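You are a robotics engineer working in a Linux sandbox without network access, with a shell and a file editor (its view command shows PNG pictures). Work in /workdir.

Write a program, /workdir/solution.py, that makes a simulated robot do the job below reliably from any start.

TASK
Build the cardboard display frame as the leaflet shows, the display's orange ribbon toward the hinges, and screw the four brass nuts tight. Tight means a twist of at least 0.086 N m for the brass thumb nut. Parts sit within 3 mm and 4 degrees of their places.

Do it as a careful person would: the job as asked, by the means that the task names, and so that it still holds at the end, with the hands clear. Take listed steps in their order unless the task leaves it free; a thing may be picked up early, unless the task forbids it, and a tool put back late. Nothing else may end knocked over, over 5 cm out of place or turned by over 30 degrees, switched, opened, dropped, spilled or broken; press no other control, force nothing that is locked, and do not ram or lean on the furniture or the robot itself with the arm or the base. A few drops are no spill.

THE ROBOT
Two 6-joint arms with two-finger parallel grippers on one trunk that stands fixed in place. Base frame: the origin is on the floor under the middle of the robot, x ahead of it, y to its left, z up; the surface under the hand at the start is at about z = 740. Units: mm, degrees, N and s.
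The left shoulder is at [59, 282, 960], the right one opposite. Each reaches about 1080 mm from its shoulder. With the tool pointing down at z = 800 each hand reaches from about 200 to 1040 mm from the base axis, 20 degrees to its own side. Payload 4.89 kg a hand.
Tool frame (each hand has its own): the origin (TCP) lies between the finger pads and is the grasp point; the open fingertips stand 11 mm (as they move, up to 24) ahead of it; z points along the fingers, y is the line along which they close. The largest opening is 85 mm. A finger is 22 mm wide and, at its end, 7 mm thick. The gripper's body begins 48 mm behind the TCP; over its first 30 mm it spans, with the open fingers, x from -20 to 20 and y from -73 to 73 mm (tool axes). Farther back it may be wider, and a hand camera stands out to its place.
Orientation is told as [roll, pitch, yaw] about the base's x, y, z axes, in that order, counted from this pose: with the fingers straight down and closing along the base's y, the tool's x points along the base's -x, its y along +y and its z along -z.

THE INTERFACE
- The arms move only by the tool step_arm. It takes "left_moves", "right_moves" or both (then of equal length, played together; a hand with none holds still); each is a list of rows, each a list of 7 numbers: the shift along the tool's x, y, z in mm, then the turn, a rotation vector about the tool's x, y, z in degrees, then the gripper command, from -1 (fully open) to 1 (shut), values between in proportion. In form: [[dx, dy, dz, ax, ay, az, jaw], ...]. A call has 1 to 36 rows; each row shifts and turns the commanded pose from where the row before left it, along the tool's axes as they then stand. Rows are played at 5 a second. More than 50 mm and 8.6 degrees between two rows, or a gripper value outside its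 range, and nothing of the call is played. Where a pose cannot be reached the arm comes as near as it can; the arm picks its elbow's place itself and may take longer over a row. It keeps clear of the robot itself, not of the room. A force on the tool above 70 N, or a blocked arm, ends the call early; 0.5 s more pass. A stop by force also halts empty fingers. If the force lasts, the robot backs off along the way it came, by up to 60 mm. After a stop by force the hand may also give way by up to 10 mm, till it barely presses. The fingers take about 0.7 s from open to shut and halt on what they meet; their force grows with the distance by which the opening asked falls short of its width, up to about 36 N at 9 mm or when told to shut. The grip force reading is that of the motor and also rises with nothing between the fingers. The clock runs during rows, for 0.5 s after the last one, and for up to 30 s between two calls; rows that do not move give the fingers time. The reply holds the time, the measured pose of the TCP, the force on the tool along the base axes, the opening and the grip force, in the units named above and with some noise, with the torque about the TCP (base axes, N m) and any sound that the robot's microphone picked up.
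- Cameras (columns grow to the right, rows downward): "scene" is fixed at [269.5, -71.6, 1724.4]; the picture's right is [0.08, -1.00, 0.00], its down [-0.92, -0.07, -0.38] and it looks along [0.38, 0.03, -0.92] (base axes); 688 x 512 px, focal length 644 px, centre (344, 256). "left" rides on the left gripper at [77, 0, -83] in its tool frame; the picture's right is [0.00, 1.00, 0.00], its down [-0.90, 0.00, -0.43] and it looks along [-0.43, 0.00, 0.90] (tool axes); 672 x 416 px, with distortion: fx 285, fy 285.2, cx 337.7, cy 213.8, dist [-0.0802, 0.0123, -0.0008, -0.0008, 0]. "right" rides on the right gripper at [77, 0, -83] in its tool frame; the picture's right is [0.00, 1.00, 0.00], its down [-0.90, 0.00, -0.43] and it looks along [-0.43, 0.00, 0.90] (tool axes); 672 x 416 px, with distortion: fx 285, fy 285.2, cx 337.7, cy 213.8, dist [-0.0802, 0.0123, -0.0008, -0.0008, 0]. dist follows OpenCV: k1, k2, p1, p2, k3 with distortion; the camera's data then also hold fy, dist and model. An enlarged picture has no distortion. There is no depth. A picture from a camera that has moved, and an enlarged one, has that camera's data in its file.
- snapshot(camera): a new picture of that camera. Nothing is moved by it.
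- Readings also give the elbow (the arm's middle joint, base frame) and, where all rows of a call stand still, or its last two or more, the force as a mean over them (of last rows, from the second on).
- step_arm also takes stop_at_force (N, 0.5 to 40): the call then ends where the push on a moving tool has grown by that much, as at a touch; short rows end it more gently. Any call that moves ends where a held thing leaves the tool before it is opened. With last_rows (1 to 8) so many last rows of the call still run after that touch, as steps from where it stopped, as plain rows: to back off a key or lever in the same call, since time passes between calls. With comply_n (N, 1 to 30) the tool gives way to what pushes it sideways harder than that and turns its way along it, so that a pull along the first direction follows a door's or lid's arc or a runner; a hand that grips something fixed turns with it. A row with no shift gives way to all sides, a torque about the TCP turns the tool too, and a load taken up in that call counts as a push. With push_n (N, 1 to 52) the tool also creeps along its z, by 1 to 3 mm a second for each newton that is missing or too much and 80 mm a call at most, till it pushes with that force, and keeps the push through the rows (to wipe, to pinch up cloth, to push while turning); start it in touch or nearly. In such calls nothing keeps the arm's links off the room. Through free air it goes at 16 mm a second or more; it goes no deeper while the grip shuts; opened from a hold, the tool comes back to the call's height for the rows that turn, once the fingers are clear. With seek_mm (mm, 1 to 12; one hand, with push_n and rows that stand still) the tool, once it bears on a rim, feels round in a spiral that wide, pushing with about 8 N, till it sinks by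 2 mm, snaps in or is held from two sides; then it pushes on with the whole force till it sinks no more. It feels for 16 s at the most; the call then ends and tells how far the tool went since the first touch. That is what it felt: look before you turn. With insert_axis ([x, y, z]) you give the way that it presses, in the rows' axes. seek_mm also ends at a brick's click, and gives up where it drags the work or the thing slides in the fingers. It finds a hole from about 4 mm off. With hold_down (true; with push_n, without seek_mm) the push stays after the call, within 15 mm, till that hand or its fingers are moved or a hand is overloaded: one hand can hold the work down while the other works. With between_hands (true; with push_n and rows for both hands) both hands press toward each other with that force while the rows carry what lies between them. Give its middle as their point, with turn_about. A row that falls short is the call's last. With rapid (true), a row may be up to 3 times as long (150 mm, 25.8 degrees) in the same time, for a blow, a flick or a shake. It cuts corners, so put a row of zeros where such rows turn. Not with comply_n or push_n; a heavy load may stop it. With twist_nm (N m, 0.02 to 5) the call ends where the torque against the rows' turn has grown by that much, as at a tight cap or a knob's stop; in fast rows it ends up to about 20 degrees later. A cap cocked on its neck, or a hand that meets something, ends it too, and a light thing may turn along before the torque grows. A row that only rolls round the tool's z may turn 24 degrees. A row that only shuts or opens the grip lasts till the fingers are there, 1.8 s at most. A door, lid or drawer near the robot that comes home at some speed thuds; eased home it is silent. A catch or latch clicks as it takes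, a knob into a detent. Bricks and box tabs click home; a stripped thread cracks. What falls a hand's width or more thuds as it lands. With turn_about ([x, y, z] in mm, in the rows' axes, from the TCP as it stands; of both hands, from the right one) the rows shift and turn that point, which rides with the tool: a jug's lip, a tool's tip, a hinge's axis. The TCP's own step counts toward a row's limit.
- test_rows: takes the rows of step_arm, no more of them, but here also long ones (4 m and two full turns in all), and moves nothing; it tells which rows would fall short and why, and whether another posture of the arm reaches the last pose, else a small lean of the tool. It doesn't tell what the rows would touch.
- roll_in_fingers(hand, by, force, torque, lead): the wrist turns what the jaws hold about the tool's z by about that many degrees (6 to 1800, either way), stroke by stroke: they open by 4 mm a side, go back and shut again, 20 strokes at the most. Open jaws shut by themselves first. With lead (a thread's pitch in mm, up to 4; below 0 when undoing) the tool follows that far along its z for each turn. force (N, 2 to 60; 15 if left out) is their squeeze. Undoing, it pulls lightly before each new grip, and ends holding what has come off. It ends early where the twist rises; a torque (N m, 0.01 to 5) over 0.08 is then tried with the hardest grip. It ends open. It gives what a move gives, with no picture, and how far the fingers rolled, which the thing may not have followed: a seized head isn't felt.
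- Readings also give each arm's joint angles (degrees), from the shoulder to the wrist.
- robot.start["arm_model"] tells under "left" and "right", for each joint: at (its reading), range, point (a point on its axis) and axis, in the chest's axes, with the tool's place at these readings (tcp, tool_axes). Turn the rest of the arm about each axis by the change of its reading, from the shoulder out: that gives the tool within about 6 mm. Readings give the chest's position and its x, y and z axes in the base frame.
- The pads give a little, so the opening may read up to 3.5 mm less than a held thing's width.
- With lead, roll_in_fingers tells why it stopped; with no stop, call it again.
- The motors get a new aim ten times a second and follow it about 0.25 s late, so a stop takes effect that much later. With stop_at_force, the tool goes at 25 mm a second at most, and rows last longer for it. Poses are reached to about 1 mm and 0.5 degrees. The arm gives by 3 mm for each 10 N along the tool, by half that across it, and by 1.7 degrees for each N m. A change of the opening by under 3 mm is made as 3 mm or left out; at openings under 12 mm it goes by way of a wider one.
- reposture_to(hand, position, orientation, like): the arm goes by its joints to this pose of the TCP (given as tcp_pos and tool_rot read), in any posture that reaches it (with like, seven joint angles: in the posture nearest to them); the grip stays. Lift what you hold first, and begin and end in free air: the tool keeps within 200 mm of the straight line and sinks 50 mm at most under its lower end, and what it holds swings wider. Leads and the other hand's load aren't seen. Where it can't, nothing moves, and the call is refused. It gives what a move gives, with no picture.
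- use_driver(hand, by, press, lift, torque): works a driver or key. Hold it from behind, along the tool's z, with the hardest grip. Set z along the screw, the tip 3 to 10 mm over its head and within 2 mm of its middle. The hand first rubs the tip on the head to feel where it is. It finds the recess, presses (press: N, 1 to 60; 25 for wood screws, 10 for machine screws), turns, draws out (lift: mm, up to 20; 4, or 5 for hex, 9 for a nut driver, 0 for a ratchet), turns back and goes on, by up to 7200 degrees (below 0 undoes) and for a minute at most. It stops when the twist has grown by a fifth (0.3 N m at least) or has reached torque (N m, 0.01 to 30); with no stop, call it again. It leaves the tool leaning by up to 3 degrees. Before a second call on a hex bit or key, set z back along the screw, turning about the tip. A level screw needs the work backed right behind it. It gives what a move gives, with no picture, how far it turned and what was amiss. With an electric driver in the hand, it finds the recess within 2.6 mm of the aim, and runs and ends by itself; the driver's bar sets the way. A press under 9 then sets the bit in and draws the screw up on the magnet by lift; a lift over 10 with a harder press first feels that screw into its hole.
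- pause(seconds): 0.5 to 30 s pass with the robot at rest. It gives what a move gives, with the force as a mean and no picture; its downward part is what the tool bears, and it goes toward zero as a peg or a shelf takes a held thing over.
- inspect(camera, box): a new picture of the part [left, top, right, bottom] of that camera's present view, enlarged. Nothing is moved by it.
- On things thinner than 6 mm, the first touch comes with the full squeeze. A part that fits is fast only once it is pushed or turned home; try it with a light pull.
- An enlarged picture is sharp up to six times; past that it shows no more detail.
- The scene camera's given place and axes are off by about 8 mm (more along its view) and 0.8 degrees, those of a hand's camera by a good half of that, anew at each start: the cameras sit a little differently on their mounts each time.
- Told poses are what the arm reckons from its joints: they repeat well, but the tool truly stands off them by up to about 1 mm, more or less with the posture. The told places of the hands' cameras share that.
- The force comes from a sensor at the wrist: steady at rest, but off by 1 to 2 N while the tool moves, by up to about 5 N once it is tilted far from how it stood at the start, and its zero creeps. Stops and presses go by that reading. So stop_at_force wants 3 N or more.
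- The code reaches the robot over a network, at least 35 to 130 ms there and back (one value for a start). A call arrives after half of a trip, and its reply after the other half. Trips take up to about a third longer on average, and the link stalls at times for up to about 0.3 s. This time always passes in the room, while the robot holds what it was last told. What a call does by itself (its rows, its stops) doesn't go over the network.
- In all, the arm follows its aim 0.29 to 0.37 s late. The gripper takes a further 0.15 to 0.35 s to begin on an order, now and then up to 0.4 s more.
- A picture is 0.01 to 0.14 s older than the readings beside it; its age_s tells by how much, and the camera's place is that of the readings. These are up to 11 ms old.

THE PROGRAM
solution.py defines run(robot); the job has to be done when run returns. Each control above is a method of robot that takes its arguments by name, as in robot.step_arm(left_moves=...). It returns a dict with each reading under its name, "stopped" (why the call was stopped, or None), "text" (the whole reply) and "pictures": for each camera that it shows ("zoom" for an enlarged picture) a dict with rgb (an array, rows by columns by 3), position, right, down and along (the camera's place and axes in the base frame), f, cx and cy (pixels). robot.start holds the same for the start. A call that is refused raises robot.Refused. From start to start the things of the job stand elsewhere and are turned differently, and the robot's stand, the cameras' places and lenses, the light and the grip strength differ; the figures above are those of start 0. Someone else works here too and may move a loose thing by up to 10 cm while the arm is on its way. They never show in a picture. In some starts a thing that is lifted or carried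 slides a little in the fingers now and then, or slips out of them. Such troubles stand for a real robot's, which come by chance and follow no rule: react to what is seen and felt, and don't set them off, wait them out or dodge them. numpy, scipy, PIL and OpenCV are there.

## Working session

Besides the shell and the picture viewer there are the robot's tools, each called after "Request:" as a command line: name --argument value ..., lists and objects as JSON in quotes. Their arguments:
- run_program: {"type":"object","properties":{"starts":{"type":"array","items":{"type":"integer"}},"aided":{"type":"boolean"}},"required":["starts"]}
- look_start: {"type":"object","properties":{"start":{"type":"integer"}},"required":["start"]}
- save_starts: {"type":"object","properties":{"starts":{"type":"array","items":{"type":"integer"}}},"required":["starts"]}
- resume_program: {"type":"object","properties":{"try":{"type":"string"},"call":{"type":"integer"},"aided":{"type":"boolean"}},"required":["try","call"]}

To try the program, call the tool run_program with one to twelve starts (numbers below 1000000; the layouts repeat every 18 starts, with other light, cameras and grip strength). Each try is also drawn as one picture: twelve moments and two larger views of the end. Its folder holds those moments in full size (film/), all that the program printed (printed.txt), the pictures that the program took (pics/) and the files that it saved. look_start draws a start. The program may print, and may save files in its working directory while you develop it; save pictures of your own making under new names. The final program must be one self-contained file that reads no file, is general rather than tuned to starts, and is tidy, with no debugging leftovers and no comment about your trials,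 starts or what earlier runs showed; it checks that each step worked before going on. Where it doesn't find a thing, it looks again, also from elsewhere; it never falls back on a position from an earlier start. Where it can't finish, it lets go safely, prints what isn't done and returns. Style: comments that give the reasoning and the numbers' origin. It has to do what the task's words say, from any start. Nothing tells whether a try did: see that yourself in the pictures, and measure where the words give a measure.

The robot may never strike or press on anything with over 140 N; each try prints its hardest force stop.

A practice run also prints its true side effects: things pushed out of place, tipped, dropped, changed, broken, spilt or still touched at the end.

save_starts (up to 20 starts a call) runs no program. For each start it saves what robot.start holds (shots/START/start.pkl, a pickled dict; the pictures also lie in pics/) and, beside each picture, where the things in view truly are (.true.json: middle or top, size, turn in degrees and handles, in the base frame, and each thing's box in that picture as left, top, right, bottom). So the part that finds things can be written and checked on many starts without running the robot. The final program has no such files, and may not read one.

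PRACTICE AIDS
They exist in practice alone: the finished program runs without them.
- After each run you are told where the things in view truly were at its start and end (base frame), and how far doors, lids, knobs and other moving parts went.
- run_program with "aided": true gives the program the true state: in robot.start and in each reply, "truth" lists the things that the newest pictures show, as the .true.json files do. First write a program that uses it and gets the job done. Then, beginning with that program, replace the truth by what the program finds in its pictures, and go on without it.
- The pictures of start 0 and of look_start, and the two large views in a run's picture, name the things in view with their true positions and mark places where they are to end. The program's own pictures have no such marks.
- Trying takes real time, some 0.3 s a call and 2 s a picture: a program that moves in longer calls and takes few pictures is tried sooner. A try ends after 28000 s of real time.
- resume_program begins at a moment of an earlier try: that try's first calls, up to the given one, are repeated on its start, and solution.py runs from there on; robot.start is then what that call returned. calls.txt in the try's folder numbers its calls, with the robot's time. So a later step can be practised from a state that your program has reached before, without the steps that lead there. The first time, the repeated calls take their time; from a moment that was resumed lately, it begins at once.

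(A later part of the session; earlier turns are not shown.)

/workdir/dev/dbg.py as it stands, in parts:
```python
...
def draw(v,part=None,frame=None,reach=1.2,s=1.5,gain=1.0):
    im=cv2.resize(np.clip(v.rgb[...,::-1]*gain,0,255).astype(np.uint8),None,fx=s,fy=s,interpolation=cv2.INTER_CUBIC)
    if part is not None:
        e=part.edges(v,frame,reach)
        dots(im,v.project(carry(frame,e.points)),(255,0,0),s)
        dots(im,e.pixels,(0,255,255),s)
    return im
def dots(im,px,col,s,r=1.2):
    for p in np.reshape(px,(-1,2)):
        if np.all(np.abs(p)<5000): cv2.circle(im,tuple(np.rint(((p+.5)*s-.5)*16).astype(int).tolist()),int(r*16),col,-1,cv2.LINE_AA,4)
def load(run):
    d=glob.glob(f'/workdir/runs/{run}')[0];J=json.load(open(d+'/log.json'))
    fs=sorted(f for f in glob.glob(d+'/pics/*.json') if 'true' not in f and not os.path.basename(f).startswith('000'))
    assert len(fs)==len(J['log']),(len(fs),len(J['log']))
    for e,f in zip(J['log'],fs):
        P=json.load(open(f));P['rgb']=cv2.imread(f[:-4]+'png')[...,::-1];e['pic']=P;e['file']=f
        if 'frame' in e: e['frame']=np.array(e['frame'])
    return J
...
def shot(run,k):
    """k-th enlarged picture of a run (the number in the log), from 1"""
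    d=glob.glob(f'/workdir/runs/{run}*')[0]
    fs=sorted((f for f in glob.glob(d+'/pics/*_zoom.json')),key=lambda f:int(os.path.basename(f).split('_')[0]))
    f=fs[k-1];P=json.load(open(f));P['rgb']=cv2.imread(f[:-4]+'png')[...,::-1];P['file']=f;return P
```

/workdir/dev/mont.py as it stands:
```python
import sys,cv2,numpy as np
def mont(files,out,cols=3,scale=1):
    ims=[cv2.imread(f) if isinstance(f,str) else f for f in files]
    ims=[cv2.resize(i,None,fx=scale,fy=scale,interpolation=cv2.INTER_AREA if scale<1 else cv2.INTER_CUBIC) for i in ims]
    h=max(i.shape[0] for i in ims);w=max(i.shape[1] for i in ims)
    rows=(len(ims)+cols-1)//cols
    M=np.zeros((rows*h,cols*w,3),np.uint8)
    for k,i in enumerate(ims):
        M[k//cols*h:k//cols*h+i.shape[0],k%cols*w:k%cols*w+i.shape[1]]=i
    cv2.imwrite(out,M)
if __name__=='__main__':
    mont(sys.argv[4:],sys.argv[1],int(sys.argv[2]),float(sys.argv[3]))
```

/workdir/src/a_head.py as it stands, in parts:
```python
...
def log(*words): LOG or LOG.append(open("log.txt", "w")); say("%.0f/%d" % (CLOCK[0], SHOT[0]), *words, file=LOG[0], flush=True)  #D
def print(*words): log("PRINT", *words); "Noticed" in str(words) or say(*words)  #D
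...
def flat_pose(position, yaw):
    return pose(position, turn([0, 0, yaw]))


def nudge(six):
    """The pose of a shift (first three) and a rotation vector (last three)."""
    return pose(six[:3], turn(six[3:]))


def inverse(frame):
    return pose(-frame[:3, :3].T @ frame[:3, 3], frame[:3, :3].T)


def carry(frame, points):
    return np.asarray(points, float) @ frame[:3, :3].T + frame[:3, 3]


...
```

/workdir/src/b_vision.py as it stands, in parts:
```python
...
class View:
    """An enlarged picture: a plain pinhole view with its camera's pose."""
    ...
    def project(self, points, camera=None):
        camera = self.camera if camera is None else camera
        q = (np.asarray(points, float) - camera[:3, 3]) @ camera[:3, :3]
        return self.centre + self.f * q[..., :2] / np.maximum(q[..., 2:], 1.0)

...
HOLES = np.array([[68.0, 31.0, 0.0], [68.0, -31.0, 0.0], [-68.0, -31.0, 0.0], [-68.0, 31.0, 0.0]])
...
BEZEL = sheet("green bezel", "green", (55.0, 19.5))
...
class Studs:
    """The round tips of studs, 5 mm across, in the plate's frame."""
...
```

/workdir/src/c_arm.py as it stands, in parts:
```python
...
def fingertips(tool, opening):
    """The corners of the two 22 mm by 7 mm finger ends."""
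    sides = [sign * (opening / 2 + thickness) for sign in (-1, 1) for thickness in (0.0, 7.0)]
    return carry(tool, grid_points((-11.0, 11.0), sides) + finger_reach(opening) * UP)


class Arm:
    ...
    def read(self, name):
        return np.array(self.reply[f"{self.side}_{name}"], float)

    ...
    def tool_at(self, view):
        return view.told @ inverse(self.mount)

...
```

Request:
run_program --starts '[4,17,8]'

```text
start 4: the program ran to its end; ended at 807 s after 694 calls; force stops 0; side effects: none; picture: runs/022_start4/film.png
truly, at the start (base frame, mm): oak back plate middle [628.0, -64.0, 756.0], turned -44.0 degrees; brown spacer sheet middle [426.0, -8.0, 754.0], turned -47.0 degrees; brown spacer sheet middle [837.0, -128.0, 754.0], turned -41.0 degrees; white frame sheet middle [766.0, -211.0, 754.0], turned -42.0 degrees; white frame sheet middle [509.0, 65.0, 754.0], turned -47.0 degrees; green bezel sheet middle [591.0, 138.0, 754.0], turned -48.0 degrees; display panel middle [725.0, 6.0, 747.0], turned -54.0 degrees; brass thumb nut middle [479.0, -165.0, 746.0], turned -100.0 degrees; brass thumb nut middle [394.0, -105.0, 746.0], turned -57.0 degrees; brass thumb nut middle [712.0, -272.0, 746.0], turned -60.0 degrees; brass thumb nut middle [624.0, -311.0, 746.0], turned -87.0 degrees; sheet rest middle [509.0, 65.0, 746.0], turned -48.0 degrees; frame leaflet middle [826.0, 136.0, 873.0], turned -46.0 degrees; mailer left front ear middle [833.0, -496.0, 741.0], turned to -0.0 degrees (shut 90.0, open 0.0); mailer left inner wall middle [839.0, -379.0, 741.0], turned to 0.0 degrees (shut 90.0, open 0.0); mailer left wall top middle [863.0, -403.0, 741.0], turned to 0.0 degrees (shut 90.0, open 0.0)
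truly, at the end (base frame, mm): oak back plate middle [633.0, -70.0, 756.0], turned -50.0 degrees; brown spacer sheet middle [627.0, -76.0, 749.0], turned -50.0 degrees; brown spacer sheet middle [627.0, -76.0, 752.0], turned -50.0 degrees; white frame sheet middle [628.0, -76.0, 756.0], turned -50.0 degrees; white frame sheet middle [627.0, -76.0, 759.0], turned -50.0 degrees; green bezel sheet middle [627.0, -76.0, 763.0], turned -50.0 degrees; display panel middle [627.0, -77.0, 754.0], turned -50.0 degrees; brass thumb nut middle [695.0, -107.0, 775.0], turned 106.0 degrees; brass thumb nut middle [559.0, -43.0, 774.0], turned 140.0 degrees; brass thumb nut middle [607.0, -3.0, 774.0], turned 174.0 degrees; brass thumb nut middle [647.0, -147.0, 774.0], turned 103.0 degrees; door middle [440.0, 793.0, 999.0], turned to 0.0 degrees (shut 0.0, open 100.0); peg strip middle [552.0, -148.0, 747.0], turned -45.0 degrees
truly, parts that move: mailer left front ear turns from 90 (shut) to 0 (open) degrees: -0 at the start, -0 to -0 on the way, -0 at the end; mailer left inner wall turns from 90 (shut) to 0 (open) degrees: 0 at the start, 0 to 0 on the way, 0 at the end; mailer left wall top turns from 90 (shut) to 0 (open) degrees: 0 at the start, 0 to 0 on the way, 0 at the end; door turns from 0 (shut) to 100 (open) degrees: 0 at the start, 0 to 0 on the way, 0 at the end; mailer left outer wall turns from 90 (shut) to 0 (open) degrees: -0 at the start, -0 to -0 on the way, -0 at the end
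The display lies amiss on the stack.
Not done: screw 4 of the nuts tight.

start 17: the program ran to its end; ended at 1125 s after 974 calls; force stops 0; side effects: none; picture: runs/022_start17/film.png
truly, at the start (base frame, mm): oak back plate middle [686.0, 42.0, 756.0], turned -44.0 degrees; brown spacer sheet middle [488.0, 120.0, 754.0], turned -44.0 degrees; brown spacer sheet middle [874.0, -31.0, 754.0], turned -44.0 degrees; white frame sheet middle [799.0, -111.0, 754.0], turned -45.0 degrees; white frame sheet middle [566.0, 198.0, 754.0], turned -44.0 degrees; green bezel sheet middle [643.0, 276.0, 754.0], turned -45.0 degrees; display panel middle [751.0, 128.0, 747.0], turned -38.0 degrees; brass thumb nut middle [823.0, 143.0, 746.0], turned -87.0 degrees; brass thumb nut middle [543.0, 10.0, 746.0], turned 136.0 degrees; brass thumb nut middle [576.0, -109.0, 746.0], turned 145.0 degrees; brass thumb nut middle [692.0, -113.0, 746.0], turned -139.0 degrees; sheet rest middle [566.0, 198.0, 746.0], turned -45.0 degrees; peg strip middle [622.0, -7.0, 747.0], turned -45.0 degrees; sheet rest middle [837.0, -71.0, 746.0], turned -43.0 degrees; frame leaflet middle [934.0, 254.0, 873.0], turned -48.0 degrees; mailer left inner wall middle [909.0, -238.0, 741.0], turned to 0.0 degrees (shut 90.0, open 0.0)
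truly, at the end (base frame, mm): oak back plate middle [692.0, 52.0, 756.0], turned -50.0 degrees; brown spacer sheet middle [685.0, 46.0, 749.0], turned -50.0 degrees; brown spacer sheet middle [685.0, 46.0, 752.0], turned -50.0 degrees; white frame sheet middle [685.0, 47.0, 759.0], turned -50.0 degrees; white frame sheet middle [685.0, 47.0, 756.0], turned -50.0 degrees; green bezel sheet middle [685.0, 47.0, 763.0], turned -50.0 degrees; display panel middle [685.0, 47.0, 754.0], turned -50.0 degrees; brass thumb nut middle [753.0, 14.0, 774.0], turned 96.0 degrees; brass thumb nut middle [705.0, -26.0, 774.0], turned -63.0 degrees; brass thumb nut middle [666.0, 119.0, 774.0], turned -64.0 degrees; brass thumb nut middle [618.0, 79.0, 774.0], turned 57.0 degrees; sheet rest middle [566.0, 198.0, 746.0], turned -45.0 degrees
truly, parts that move: mailer left inner wall turns from 90 (shut) to 0 (open) degrees: 0 at the start, 0 to 0 on the way, 0 at the end; mailer left wall top turns from 90 (shut) to 0 (open) degrees: 0 at the start, 0 to 0 on the way, 0 at the end; mailer left front ear turns from 90 (shut) to 0 (open) degrees: -0 at the start, -0 to -0 on the way, -0 at the end
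Not done: screw 4 of the nuts tight.

start 8: the program ran to its end; ended at 545 s after 516 calls; force stops 0; side effects: none; picture: runs/022_start8/film.png
truly, at the start (base frame, mm): oak back plate middle [660.0, -40.0, 756.0], turned -45.0 degrees; brown spacer sheet middle [447.0, 16.0, 754.0], turned -49.0 degrees; brown spacer sheet middle [853.0, -95.0, 754.0], turned -46.0 degrees; white frame sheet middle [776.0, -173.0, 754.0], turned -47.0 degrees; white frame sheet middle [532.0, 86.0, 754.0], turned -49.0 degrees; green bezel sheet middle [617.0, 156.0, 754.0], turned -50.0 degrees; display panel middle [735.0, 24.0, 747.0], turned -39.0 degrees; brass thumb nut middle [674.0, -177.0, 746.0], turned 77.0 degrees; brass thumb nut middle [600.0, -216.0, 746.0], turned 9.0 degrees; brass thumb nut middle [590.0, -85.0, 746.0], turned 120.0 degrees; brass thumb nut middle [487.0, -112.0, 746.0], turned -148.0 degrees; mailer left inner wall middle [874.0, -344.0, 741.0], turned to 0.0 degrees (shut 90.0, open 0.0); mailer left front ear middle [869.0, -461.0, 741.0], turned to -0.0 degrees (shut 90.0, open 0.0); mailer left wall top middle [898.0, -368.0, 741.0], turned to 0.0 degrees (shut 90.0, open 0.0); sheet rest middle [532.0, 86.0, 746.0], turned -50.0 degrees; mailer left outer wall middle [923.0, -392.0, 741.0], turned to -0.0 degrees (shut 90.0, open 0.0)
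truly, at the end (base frame, mm): oak back plate middle [660.0, -40.0, 756.0], turned -45.0 degrees; brown spacer sheet middle [654.0, -45.0, 749.0], turned -45.0 degrees; brown spacer sheet middle [654.0, -45.0, 752.0], turned -45.0 degrees; white frame sheet middle [776.0, -173.0, 754.0], turned -47.0 degrees; white frame sheet middle [532.0, 86.0, 754.0], turned -49.0 degrees; green bezel sheet middle [617.0, 156.0, 754.0], turned -50.0 degrees; display panel middle [735.0, 21.0, 747.0], turned -40.0 degrees; brass thumb nut middle [674.0, -177.0, 746.0], turned 77.0 degrees; brass thumb nut middle [600.0, -216.0, 746.0], turned 9.0 degrees; brass thumb nut middle [590.0, -85.0, 746.0], turned 120.0 degrees; brass thumb nut middle [487.0, -112.0, 746.0], turned -148.0 degrees; door middle [475.0, 829.0, 999.0], turned to 0.0 degrees (shut 0.0, open 100.0)
truly, parts that move: mailer left inner wall turns from 90 (shut) to 0 (open) degrees: 0 at the start, 0 to 0 on the way, 0 at the end; mailer left front ear turns from 90 (shut) to 0 (open) degrees: -0 at the start, -0 to -0 on the way, -0 at the end; mailer left wall top turns from 90 (shut) to 0 (open) degrees: 0 at the start, 0 to 0 on the way, 0 at the end; mailer left outer wall turns from 90 (shut) to 0 (open) degrees: -0 at the start, -0 to -0 on the way, -0 at the end; door turns from 0 (shut) to 100 (open) degrees: 0 at the start, 0 to 0 on the way, 0 at the end
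Not done: lay the display, lay the white frame, lay the white frame, lay the green bezel, screw 4 of the nuts tight.
```

```bash
cd /workdir; ls runs/022_start4; sed -n '/display/,$p' runs/022_start8/log.txt | grep -v "survey\|overview" | cut -c1-170 | sed -n 12,36p; echo; awk '/spots/{f=1} f' runs/022_start4/log.txt | cut -c1-200 | head -90
```

```text
calls.txt
film
film.png
log.txt
pics
printed.txt
solution.py
state.pkl
96/40 check brown spacer [[0.16, -0.09, 0.16], [0.38, -0.09, 0.31], [0.16, -0.52, 0.26], [0.38, -0.52, 0.41]] True
104/43 plate right [654.78 -44.58 745.45] yaw -44.91 tilt 0.01 share 0.95
107/44 sighted brown spacer [854.04 -94.   754.06] yaw 134.44 tilt 0.31
108/45    over right [853.81 -93.69 754.13] yaw 134.45 tilt 0.25 share 0.95 grasp [-0.    0.    5.73] yaw -0.00 tilt 180.00
116/46    held [-0.09  1.43  6.96] yaw -0.35 tilt 179.60 share 0.82 w 78.0 17.9 sharp-rough [0. 0. 0.] [0. 0. 0.]
120/47    near studs [0.06 0.08 0.  ] share 1.00
121/50    held [-0.08  1.48  6.89] yaw -0.44 tilt 179.72 share 0.82 w 78.0 17.4 sharp-rough [-0.03  0.01  0.04] [-0.09 -0.03  0.05]
126/50    hover [[0.08, -0.32], [-0.26, -0.32], [0.08, 0.36], [-0.27, 0.36]]
128/50    lowered: touched False short 0.8 entered 17.4 [[-0.56, -0.87], [-0.76, -0.88], [-0.56, -0.47], [-0.77, -0.47]]
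132/53 plate right [654.78 -44.37 745.28] yaw -44.73 tilt 0.01 share 0.86
132/55 check brown spacer [[-0.5, 0.43, -0.03], [-0.53, 0.43, 0.06], [-0.5, 0.5, 0.51], [-0.53, 0.5, 0.6]] True
140/58 plate left [654.   -45.9  743.98] yaw -45.06 tilt 0.00 share 0.64
142/59 sighted display [734.47  23.38 752.75] yaw -38.96 tilt 0.41
143/60    over left [734.4   23.24 753.44] yaw -38.99 tilt 0.26 share 0.95 grasp [ 0.   0.  14.5] yaw 180.00 tilt 180.00
152/61    held [ 0.35 -0.41 14.06] yaw -179.99 tilt 179.66 share 0.96 w 47.9 16.9 sharp-rough [0. 0. 0.] [0. 0. 0.]
154/62    near studs [ 0.23  0.02 -0.  ] share 0.78
155/65    held [ 0.45 -0.47 13.82] yaw -179.91 tilt 179.53 share 0.98 w 47.9 17.4 sharp-rough [-0.13 -0.09  0.28] [ 0.05  0.09 -0.08]
161/65    hover [[-0.1, 0.91], [-0.16, 0.91], [-0.1, 1.06], [-0.17, 1.06]]
161/65    stop left 162.4 stopped in row 4 (left hand): the force on the tool changed by as much as was asked; the commanded pose now li [ 0.7 -1.4  0.1]
162/65    lowered: touched True short 4.0 entered 22.5 [[-0.43, 0.87], [-0.4, 0.87], [-0.43, 0.82], [-0.41, 0.82]]
163/68    held [ 0.36 -0.38 13.81] yaw -179.98 tilt 179.53 share 0.98 w 47.9 17.2 sharp-rough [-0.04  0.01  0.25] [ 0.05  0.07 -0.03]
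165/68    hover [[0.15, -0.44], [0.12, -0.45], [0.15, -0.36], [0.12, -0.36]]
165/68    stop left 167.1 stopped in row 4 (left hand): the force on the tool changed by as much as was asked; the commanded pose now li [0.  0.4 0.9]
167/68    lowered: touched True short 3.9 entered 22.6 [[0.51, -0.11], [0.47, -0.11], [0.51, -0.03], [0.47, -0.03]]
168/71    held [ 0.36 -0.37 13.78] yaw -179.94 tilt 179.48 share 0.99 w 47.9 17.2 sharp-rough [-0.04  0.01  0.25] [-0.01  0.04 -0.03]

430/189 spots [[729.0, -268.0], [415.0, -101.0], [499.0, -161.0], [641.0, -307.0], [339.0, -153.0], [248.0, -239.0]]
436/190 plate right [624.88 -72.26 746.31] yaw -43.90 tilt 0.00 share 0.75
441/194 nut right [ 712.65 -273.36  746.38] yaw -0.01 tilt 0.12 share 0.94 miss 0.0 [ 712.3 -273.5  750.6]
443/195    over nut [ 712.65 -273.18  746.36] yaw -0.02 tilt 1.30 share 0.98 tool [ 712.65 -273.36  767.41] yaw -135.00 tilt 180.00 put lean 0.0
450/196    nut held [-2.32 -0.91 21.65] yaw -135.16 tilt 178.24 share 1.00 was [-0.11  0.   20.84] free [-2.87 -0.88 22.32] yaw -135.16 tilt 178.18 w 15.6 18.3
455/197    near studs [-0.52  0.36  0.  ] share 1.00
455/198    nut held [-2.3  -0.88 21.66] yaw -135.15 tilt 177.71 share 0.94 was [-2.32 -0.91 21.65] free [-2.32 -0.87 21.69] yaw -135.15 tilt 177.51 w 15.6 18.3
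456/198    stop right 458.0 stopped in row 4 (right hand): the force on the tool changed by as much as was asked; the commanded pose now l [ 0.2 -0.3  1.6]
458/198    on stud 3 touched True sunk 2.67 [0.21 0.89] [ 0.2 -0.3  1.6]
461/198    stroke 0 [599.3  -0.7 797. ] [ 0.1 -0.1  0.3] [-0.02  0.05  0.01] 15.6
472/198    stroke 1 [599.   -0.4 796.6] [ 0.1 -0.1  3. ] [-0.06 -0.03  0.  ] 16.0
477/199    nut on stud 3 [ 1.57  0.57 26.09] yaw 43.88 tilt 1.25 share 0.97
480/200 plate right [622.63 -73.34 746.03] yaw -48.28 tilt 0.01 share 0.73
486/204 nut right [ 395.55 -106.75  746.22] yaw 0.01 tilt 0.69 share 0.95 miss 0.2 [ 395.2 -106.6  748.6]
487/205    over nut [ 395.03 -106.58  746.19] yaw 0.02 tilt 1.52 share 0.99 tool [ 395.55 -106.75  767.25] yaw -90.00 tilt 180.00 put lean 0.0
495/206    nut held [-2.94 -0.92 21.14] yaw -89.90 tilt 177.85 share 1.00 was [-0.18  0.   20.6 ] free [-3.23 -0.89 21.5 ] yaw -89.88 tilt 177.73 w 16.0 20.4
498/207    near studs [-0.49 -0.17  0.  ] share 1.00
498/208    nut held [-3.09 -0.87 21.32] yaw -89.88 tilt 177.69 share 0.99 was [-2.94 -0.92 21.14] free [-3.23 -0.86 21.48] yaw -89.88 tilt 177.66 w 16.0 20.5
501/208    stop right 502.1 stopped in row 4 (right hand): the force on the tool changed by as much as was asked; the commanded pose now l [-0.3  0.1  1.4]
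502/208    on stud 2 touched True sunk 2.65 [0.54 0.21] [-0.3  0.1  1.4]
505/208    stroke 0 [557.5 -41.3 796.9] [ 0.5  0.  -0.8] [0.   0.07 0.  ] 15.6
516/208    stroke 1 [556.5 -41.1 796. ] [-1.7  2.7  3.4] [-0.04 -0.11  0.  ] 16.0
521/209    nut on stud 2 [ 1.8   0.52 26.37] yaw 48.20 tilt 2.03 share 0.93
524/210 plate right [624.05 -75.97 745.88] yaw -49.86 tilt 0.00 share 0.64
530/214 nut right [ 480.21 -166.21  746.71] yaw -0.01 tilt 0.61 share 0.94 miss 0.1 [ 480.6 -165.8  749. ]
532/215    over nut [ 480.33 -166.28  746.68] yaw -0.00 tilt 1.63 share 0.99 tool [ 480.21 -166.21  767.74] yaw -105.00 tilt 180.00 put lean 0.0
538/216    nut held [-3.13 -0.91 20.95] yaw -104.57 tilt 178.39 share 1.00 was [-0.44  0.   20.02] free [-3.74 -0.88 21.68] yaw -104.57 tilt 178.51 w 16.0 18.7
542/217    near studs [-0.3   0.06  0.  ] share 1.00
542/218    nut held [-2.89 -0.9  20.53] yaw -104.57 tilt 179.65 share 0.94 was [-3.13 -0.91 20.95] free [-2.59 -0.92 20.17] yaw -104.57 tilt 179.31 w 16.0 18.1
545/218    stop right 546.0 stopped in row 4 (right hand): the force on the tool changed by as much as was asked; the commanded pose now l [ 0.4 -0.7  1.6]
546/218    on stud 0 touched True sunk 1.80 [0.39 0.54] [ 0.4 -0.7  1.6]
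549/218    stroke 0 [ 694.5 -106.5  796.7] [-0.9  0.1 -0.2] [-0.07 -0.14  0.01] 15.6
560/218    stroke 1 [ 694.1 -106.7  795.9] [-0.9  1.1  0.4] [-0.01 -0.05  0.01] 16.0
565/219    nut on stud 0 [ 2.1   0.07 28.1 ] yaw 49.90 tilt 2.47 share 0.93
565/219 PRINT Noticed: the nut does not sit on its stud.
565/219 TROUBLE in next_nut
575/228 overview plate [644.08 -71.82 745.41] yaw -50.86 tilt 0.05
575/228 spots [[717.0, -99.0], [641.0, -307.0], [339.0, -153.0], [248.0, -239.0]]
581/229 plate right [626.55 -77.07 746.18] yaw -50.58 tilt 0.00 share 0.00
581/229 PRINT Noticed: the plate is not where it was, or its studs are hidden.
581/229 TROUBLE in next_nut
589/238 overview plate [644.11 -71.78 745.22] yaw -50.88 tilt 0.05
589/238 spots [[717.0, -99.0], [641.0, -307.0], [339.0, -153.0], [248.0, -239.0]]
595/239 plate right [626.74 -76.92 745.67] yaw -50.64 tilt 0.01 share 0.60
600/243 nut right [ 693.6  -109.21  775.27] yaw -0.00 tilt 1.74 share 0.94 miss 0.0 [ 693.1 -109.   776.6]
601/244    nut on stud 0 [-0.84  0.07 30.03] yaw 50.60 tilt 1.88 share 0.94
605/245 plate right [626.7  -76.69 745.92] yaw -50.56 tilt 0.00 share 0.62
610/249 nut right [ 624.97 -312.45  746.34] yaw -0.01 tilt 0.62 share 0.95 miss 0.4 [ 625.2 -313.   749. ]
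612/250    over nut [ 624.71 -312.64  746.31] yaw -0.00 tilt 1.81 share 0.99 tool [ 624.97 -312.45  767.37] yaw -105.00 tilt 180.00 put lean 0.0
620/251    nut held [-2.62 -0.9  20.73] yaw -105.15 tilt 177.34 share 1.00 was [ 0.29  0.   20.09] free [-3.03 -0.88 21.21] yaw -105.15 tilt 177.28 w 15.6 18.3
624/252    near studs [-0.18  0.32  0.  ] share 1.00
624/253    nut held [-2.65 -0.9  20.75] yaw -105.16 tilt 177.12 share 0.96 was [-2.62 -0.9  20.73] free [-2.69 -0.9  20.8 ] yaw -105.17 tilt 177.17 w 15.6 18.3
625/253    stop right 626.2 stopped in row 4 (right hand): the force on the tool changed by as much as was asked; the commanded pose now l [-0.1  0.6  1.8]
626/253    on stud 1 touched True sunk 2.57 [-0.3  -0.03] [-0.1  0.6  1.8]
629/253    stroke 0 [ 648.3 -147.6  795.9] [ 0.5 -0.7 -0.8] [-0.07  0.04  0.01] 15.6
641/253    stroke 1 [ 648.  -147.   795.5] [-2.6  1.9  3.3] [-0.06 -0.11  0.02] 16.0
646/254    nut on stud 1 [ 0.89  0.19 26.19] yaw 50.56 tilt 2.40 share 0.91
654/255 plate right [627.54 -77.03 745.62] yaw -49.56 tilt 0.00 share 0.64
657/255    stop left 660.4 stopped in row 12 (left hand): the force on the tool changed by as much as was asked; the commanded pose now l [-1.5  0.1  1.2]
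660/255 holder left True [575.9 -15.  784.5] yaw -139.70 tilt 134.60 vs [574.87 -15.23 785.77] yaw -139.56 tilt 135.00
663/256 plate right [627.53 -77.37 745.18] yaw -49.57 tilt 0.00 share 0.00
663/256 PRINT Noticed: the plate is not where it was, or its studs are hidden.
663/256 TROUBLE in tighten_end
675/265 overview plate [645.71 -71.27 741.4 ] yaw -49.92 tilt 0.04
680/266 plate right [627.75 -76.8  745.88] yaw -49.53 tilt 0.00 share 0.61
684/266    stop left 686.9 stopped in row 11 (left hand): the force on the tool changed by as much as was asked; the commanded pose now l [-2.1  0.   0.9]
687/266 holder left True [575.6 -14.5 784.5] yaw -139.60 tilt 135.00 vs [575.04 -15.03 786.03] yaw -139.53 tilt 135.00
689/267 plate right [627.62 -77.1  745.44] yaw -49.62 tilt 0.00 share 0.00
689/267 PRINT Noticed: the plate is not where it was, or its studs are hidden.
689/267 TROUBLE in tighten_end
702/276 overview plate [645.73 -71.35 741.38] yaw -49.86 tilt 0.03
707/277 plate right [627.7  -77.29 745.51] yaw -49.60 tilt 0.00 share 0.65
710/277    stop left 713.5 stopped in row 12 (left hand): the force on the tool changed by as much as was asked; the commanded pose now l [-1.9  0.3  0.6]
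714/277 holder left True [575.  -15.2 784.6] yaw -139.80 tilt 135.00 vs [575.07 -15.46 785.65] yaw -139.60 tilt 135.00
716/278 plate right [627.59 -77.21 745.02] yaw -49.59 tilt 0.00 share 0.00
716/278 PRINT Noticed: the plate is not where it was, or its studs are hidden.
716/278 TROUBLE in tighten_end
728/287 overview plate [645.71 -71.45 742.02] yaw -49.97 tilt 0.04
733/288 plate right [627.59 -77.08 745.68] yaw -49.60 tilt 0.00 share 0.00
733/288 PRINT Noticed: the plate is not where it was, or its studs are hidden.
733/288 TROUBLE in tighten_end
741/297 overview plate [645.67 -71.48 742.25] yaw -49.93 tilt 0.04
746/298 plate left [626.67 -75.7  746.12] yaw -49.49 tilt 0.01 share 0.00
746/298 PRINT Noticed: the plate is not where it was, or its studs are hidden.
746/298 TROUBLE in tighten_end
754/307 overview plate [645.72 -71.43 741.88] yaw -49.94 tilt 0.04
759/308 plate left [626.52 -75.58 746.12] yaw -49.51 tilt 0.01 share 0.00
759/308 PRINT Noticed: the plate is not where it was, or its studs are hidden.
759/308 TROUBLE in tighten_end
768/317 overview plate [645.72 -71.43 741.9 ] yaw -49.96 tilt 0.04
```

```bash
cd /workdir; cat >> dev/dbg.py <<'EOF'
class Fake:
    Refused=Exception
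    def __init__(s,run):
        S=pickle.load(open(glob.glob(f'/workdir/runs/{run}*')[0]+'/state.pkl','rb'));s.S=S
        s.start=dict(S['start']);s.start['pictures']={c:dict(p,rgb=np.zeros((512,688,3) if c=='scene' else (416,672,3),np.uint8)) for c,p in S['pics'].items()}
def arms_of(run):
    r=Fake(run);A=[Arm(r,'left'),Arm(r,'right')]
    for a,c in zip(A,r.S['corr']): a.correction=c
    return A
EOF
cat > /tmp/t.py <<'EOF'
exec(open('/workdir/dev/dbg.py').read())
L,R=arms_of('022_start4')
ims=[]
for k,w in ((195,27),(196,15.6),(205,27),(206,16)):
    v=View(shot('022_start4',k),R.correction);T=R.tool_at(v)
    im=draw(v,s=1.2); dots(im,v.project(fingertips(T,w)),(0,0,255),1.2,3)
    dots(im,v.project(carry(T,[[0,0,z] for z in range(10,30,2)])),(255,0,0),1.2,2)
    ims.append(im); print(carry(inverse(T),v.eye))
cv2.imwrite('view/a.png',np.vstack([np.hstack(ims[:2]),np.hstack(ims[2:])]))
EOF
python /tmp/t.py; grep calibrated runs/022_start4/log.txt | cut -c1-150
```

```text
[ 83.18424205  -3.9785705  -84.33628802]
[ 83.18424205  -3.9785705  -84.33628802]
[ 83.18424205  -3.9785705  -84.33628802]
[ 83.18424205  -3.9785705  -84.33628802]
32/17 calibrated left brown spacer 8 [-2.   -2.93  1.44] [-0.31 -0.03 -0.12] [425.87  -7.69 754.85] yaw 133.12 tilt 0.10 [(202, 0.18), (202, 0.06), (1
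59/25 calibrated right brown spacer 8 [-2.98 -5.47 -4.98] [-0.25 -0.32 -0.13] [427.3   -9.59 754.81] yaw 133.14 tilt 0.05 [(202, 0.14), (202, 0.06), (
```

View /workdir/view/a.png

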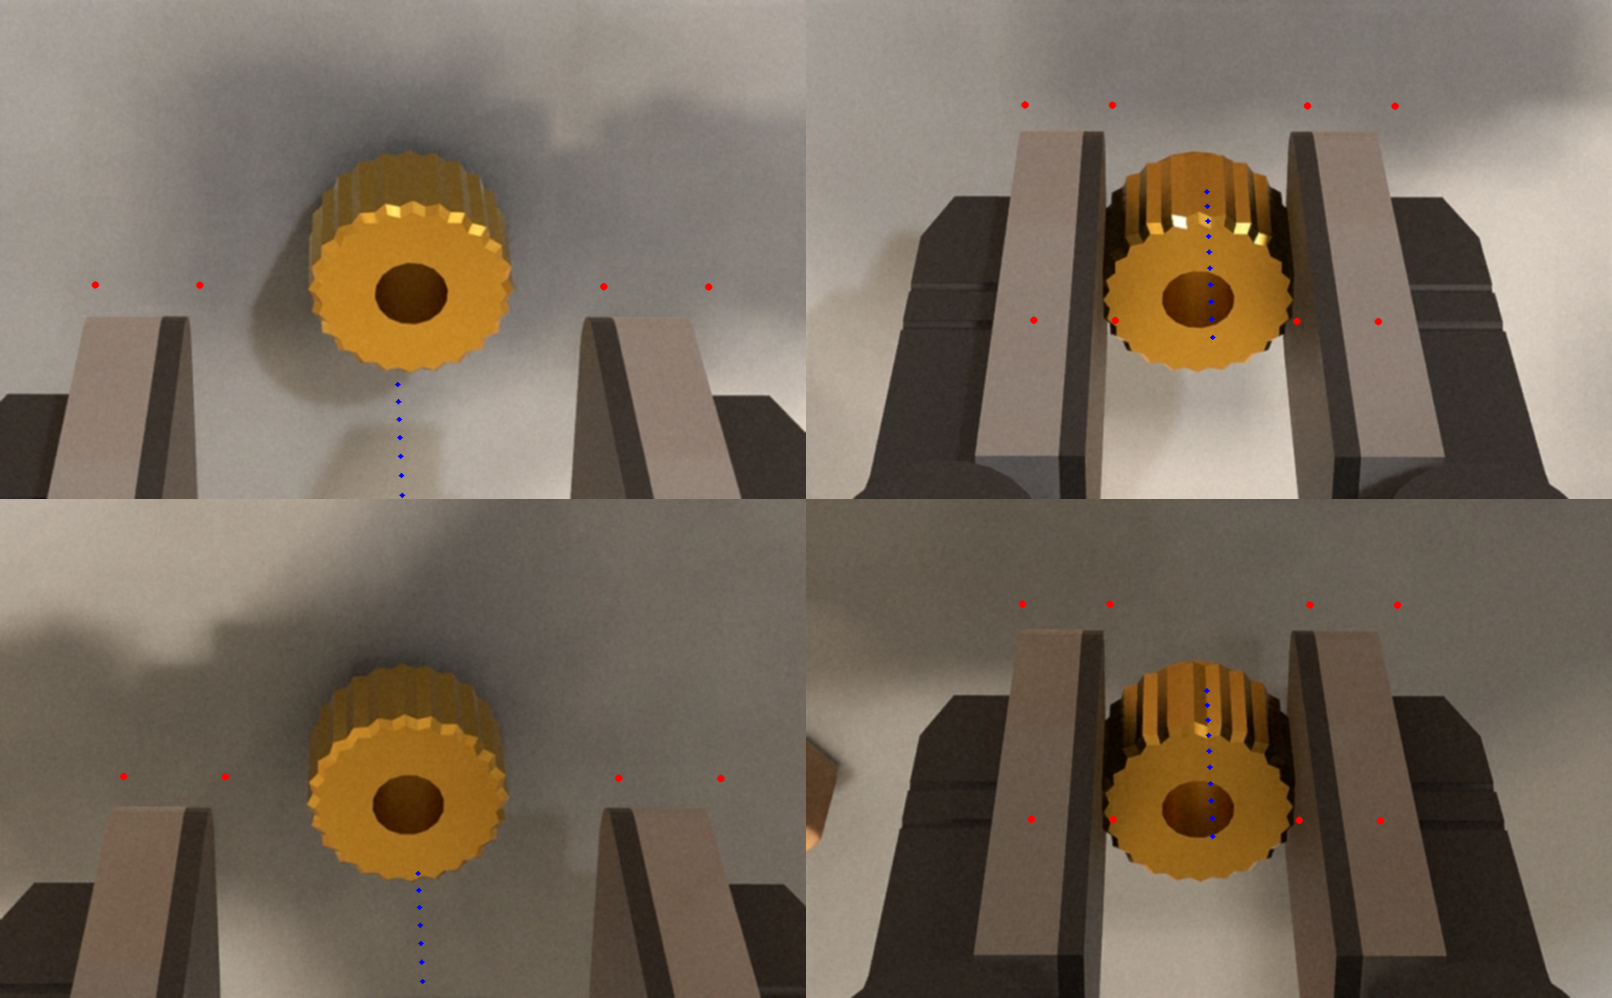

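```bash
cd /workdir; grep -n "display" runs/022_start4/log.txt | grep -v survey | cut -c1-150;  awk '/sighted display/{f=1} f' runs/022_start4/log.txt | cut -c1-170 | head -12; grep "calibrated\|plate left" runs/022_start8/log.txt | cut -c1-250;  cat > /tmp/t.py <<'EOF'
exec(open('/workdir/dev/dbg.py').read())
import re
def corr(run,side):
    for l in open(glob.glob(f'/workdir/runs/{run}*')[0]+'/log.txt'):
        if 'calibrated '+side in l:
            m=re.findall(r'\[([^\]]*)\]',l); c=nudge(np.array([float(x) for x in (m[0]+' '+m[1]).split()]))
    return c
C=corr('022_start8','left')
pl=flat_pose([654.,-45.9,743.98],-45.06)
ims=[draw(View(shot('022_start8',k),C),Studs(HOLES),pl,1.0,s=1.2) for k in (57,58)]
C=corr('022_start4','right')
ims+=[draw(View(shot('022_start4',k),C),BEZEL,flat_pose([627.53,-77.37,745.9+18],-49.57),1.0,s=1.2) for k in (255,256)]
cv2.imwrite('view/a.png',np.vstack([np.hstack(ims[:2]),np.hstack(ims[2:])]))
EOF
python /tmp/t.py; sed -n '2,7p' /tmp/t.py >> dev/dbg.py
```

```text
35:151/65 sighted display [724.99   6.03 752.59] yaw -53.62 tilt 0.70
44:174/76 check display [[-0.73, -1.12, -0.64], [-0.73, -1.12, -0.68], [-0.73, -1.1, -0.27], [-0.73, -1.1, -0.32]] False
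45:174/76 PRINT The display lies amiss on the stack.
46:183/77 sighted display [623.29 -72.27 759.58] yaw -43.68 tilt 1.57
51:214/84 sighted display [426.85  -9.41 757.28] yaw 133.10 tilt 0.58
71:252/99 PRINT Noticed: the display does not go down into its place.
74:276/102 check: absent display
78:294/115 sighted display [426.49  -8.72 757.59] yaw 133.24 tilt 0.39
95:330/132 check display [[0.18, 0.48, -0.17], [0.29, 0.48, -0.22], [0.18, 0.19, -0.16], [0.29, 0.19, -0.22]] True
151/65 sighted display [724.99   6.03 752.59] yaw -53.62 tilt 0.70
153/66    over left [724.86   6.42 752.9 ] yaw -53.72 tilt 0.12 share 1.00 grasp [ 0.   0.  14.5] yaw 180.00 tilt 180.00
160/67    held [-0.64  0.49 13.59] yaw 179.90 tilt 179.69 share 0.96 w 47.9 18.2 sharp-rough [0. 0. 0.] [0. 0. 0.]
162/68    near studs [-0.33 -0.22  0.  ] share 1.00
163/71    held [-0.57  0.47 13.41] yaw 179.92 tilt 179.93 share 0.93 w 47.9 17.9 sharp-rough [-0.08 -0.04  0.16] [-0.1   0.01 -0.03]
168/71    hover [[-0.56, -0.68], [-0.61, -0.68], [-0.56, -0.55], [-0.61, -0.55]]
168/71    stop left 169.9 stopped in row 4 (left hand): the force on the tool changed by as much as was asked; the commanded pose now li [ 0.  -0.6  0.9]
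170/71    lowered: touched True short 2.1 entered 24.4 [[-0.42, -0.84], [-0.47, -0.84], [-0.42, -0.71], [-0.47, -0.71]]
174/74 plate left [622.18 -69.54 746.18] yaw -43.72 tilt 0.01 share 0.99
174/76 check display [[-0.73, -1.12, -0.64], [-0.73, -1.12, -0.68], [-0.73, -1.1, -0.27], [-0.73, -1.1, -0.32]] False
174/76 PRINT The display lies amiss on the stack.
183/77 sighted display [623.29 -72.27 759.58] yaw -43.68 tilt 1.57
33/17 calibrated left brown spacer 8 [ 3.49  5.72 -2.79] [ 0.51 -0.06 -0.44] [446.96  15.88 755.6 ] yaw 131.09 tilt 0.26 [(202, 0.15), (202, 0.06), (164, 0.09), (190, 0.16), (178, 0.14), (202, 0.11), (202, 0.16), (196, 0.12)]
61/25 calibrated right brown spacer 8 [0.59 1.   0.13] [-0.29  0.02  0.19] [448.06  17.79 754.4 ] yaw 131.19 tilt 0.18 [(201, 0.1), (197, 0.12), (195, 0.12), (198, 0.1), (200, 0.08), (202, 0.09), (199, 0.1), (202, 0.05)]
69/28 plate left [653.77 -46.26 746.82] yaw -44.95 tilt 0.00 share 0.93
96/38 plate left [653.96 -46.52 746.37] yaw -45.09 tilt 0.00 share 0.79
140/58 plate left [654.   -45.9  743.98] yaw -45.06 tilt 0.00 share 0.64
195/77 plate left [654.24 -45.63 744.13] yaw -45.26 tilt 0.00 share 0.66
207/89 plate left [654.35 -45.89 743.91] yaw -45.27 tilt 0.00 share 0.61
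261/108 plate left [654.33 -45.68 744.12] yaw -45.22 tilt 0.00 share 0.66
274/120 plate left [654.32 -45.65 743.79] yaw -45.27 tilt 0.00 share 0.67
330/139 plate left [654.42 -45.64 744.17] yaw -45.28 tilt 0.00 share 0.67
344/142 plate left [654.24 -45.78 743.97] yaw -45.26 tilt 0.00 share 0.66
357/154 plate left [654.4  -45.9  744.06] yaw -45.25 tilt 0.00 share 0.65
411/173 plate left [654.07 -45.69 744.21] yaw -45.29 tilt 0.00 share 0.66
424/185 plate left [654.43 -45.83 744.01] yaw -45.19 tilt 0.00 share 0.69
477/204 plate left [654.56 -46.04 744.02] yaw -45.31 tilt 0.00 share 0.69
489/216 plate left [654.41 -45.96 743.98] yaw -45.25 tilt 0.00 share 0.68
540/235 plate left [654.34 -45.65 744.04] yaw -45.29 tilt 0.00 share 0.69
```

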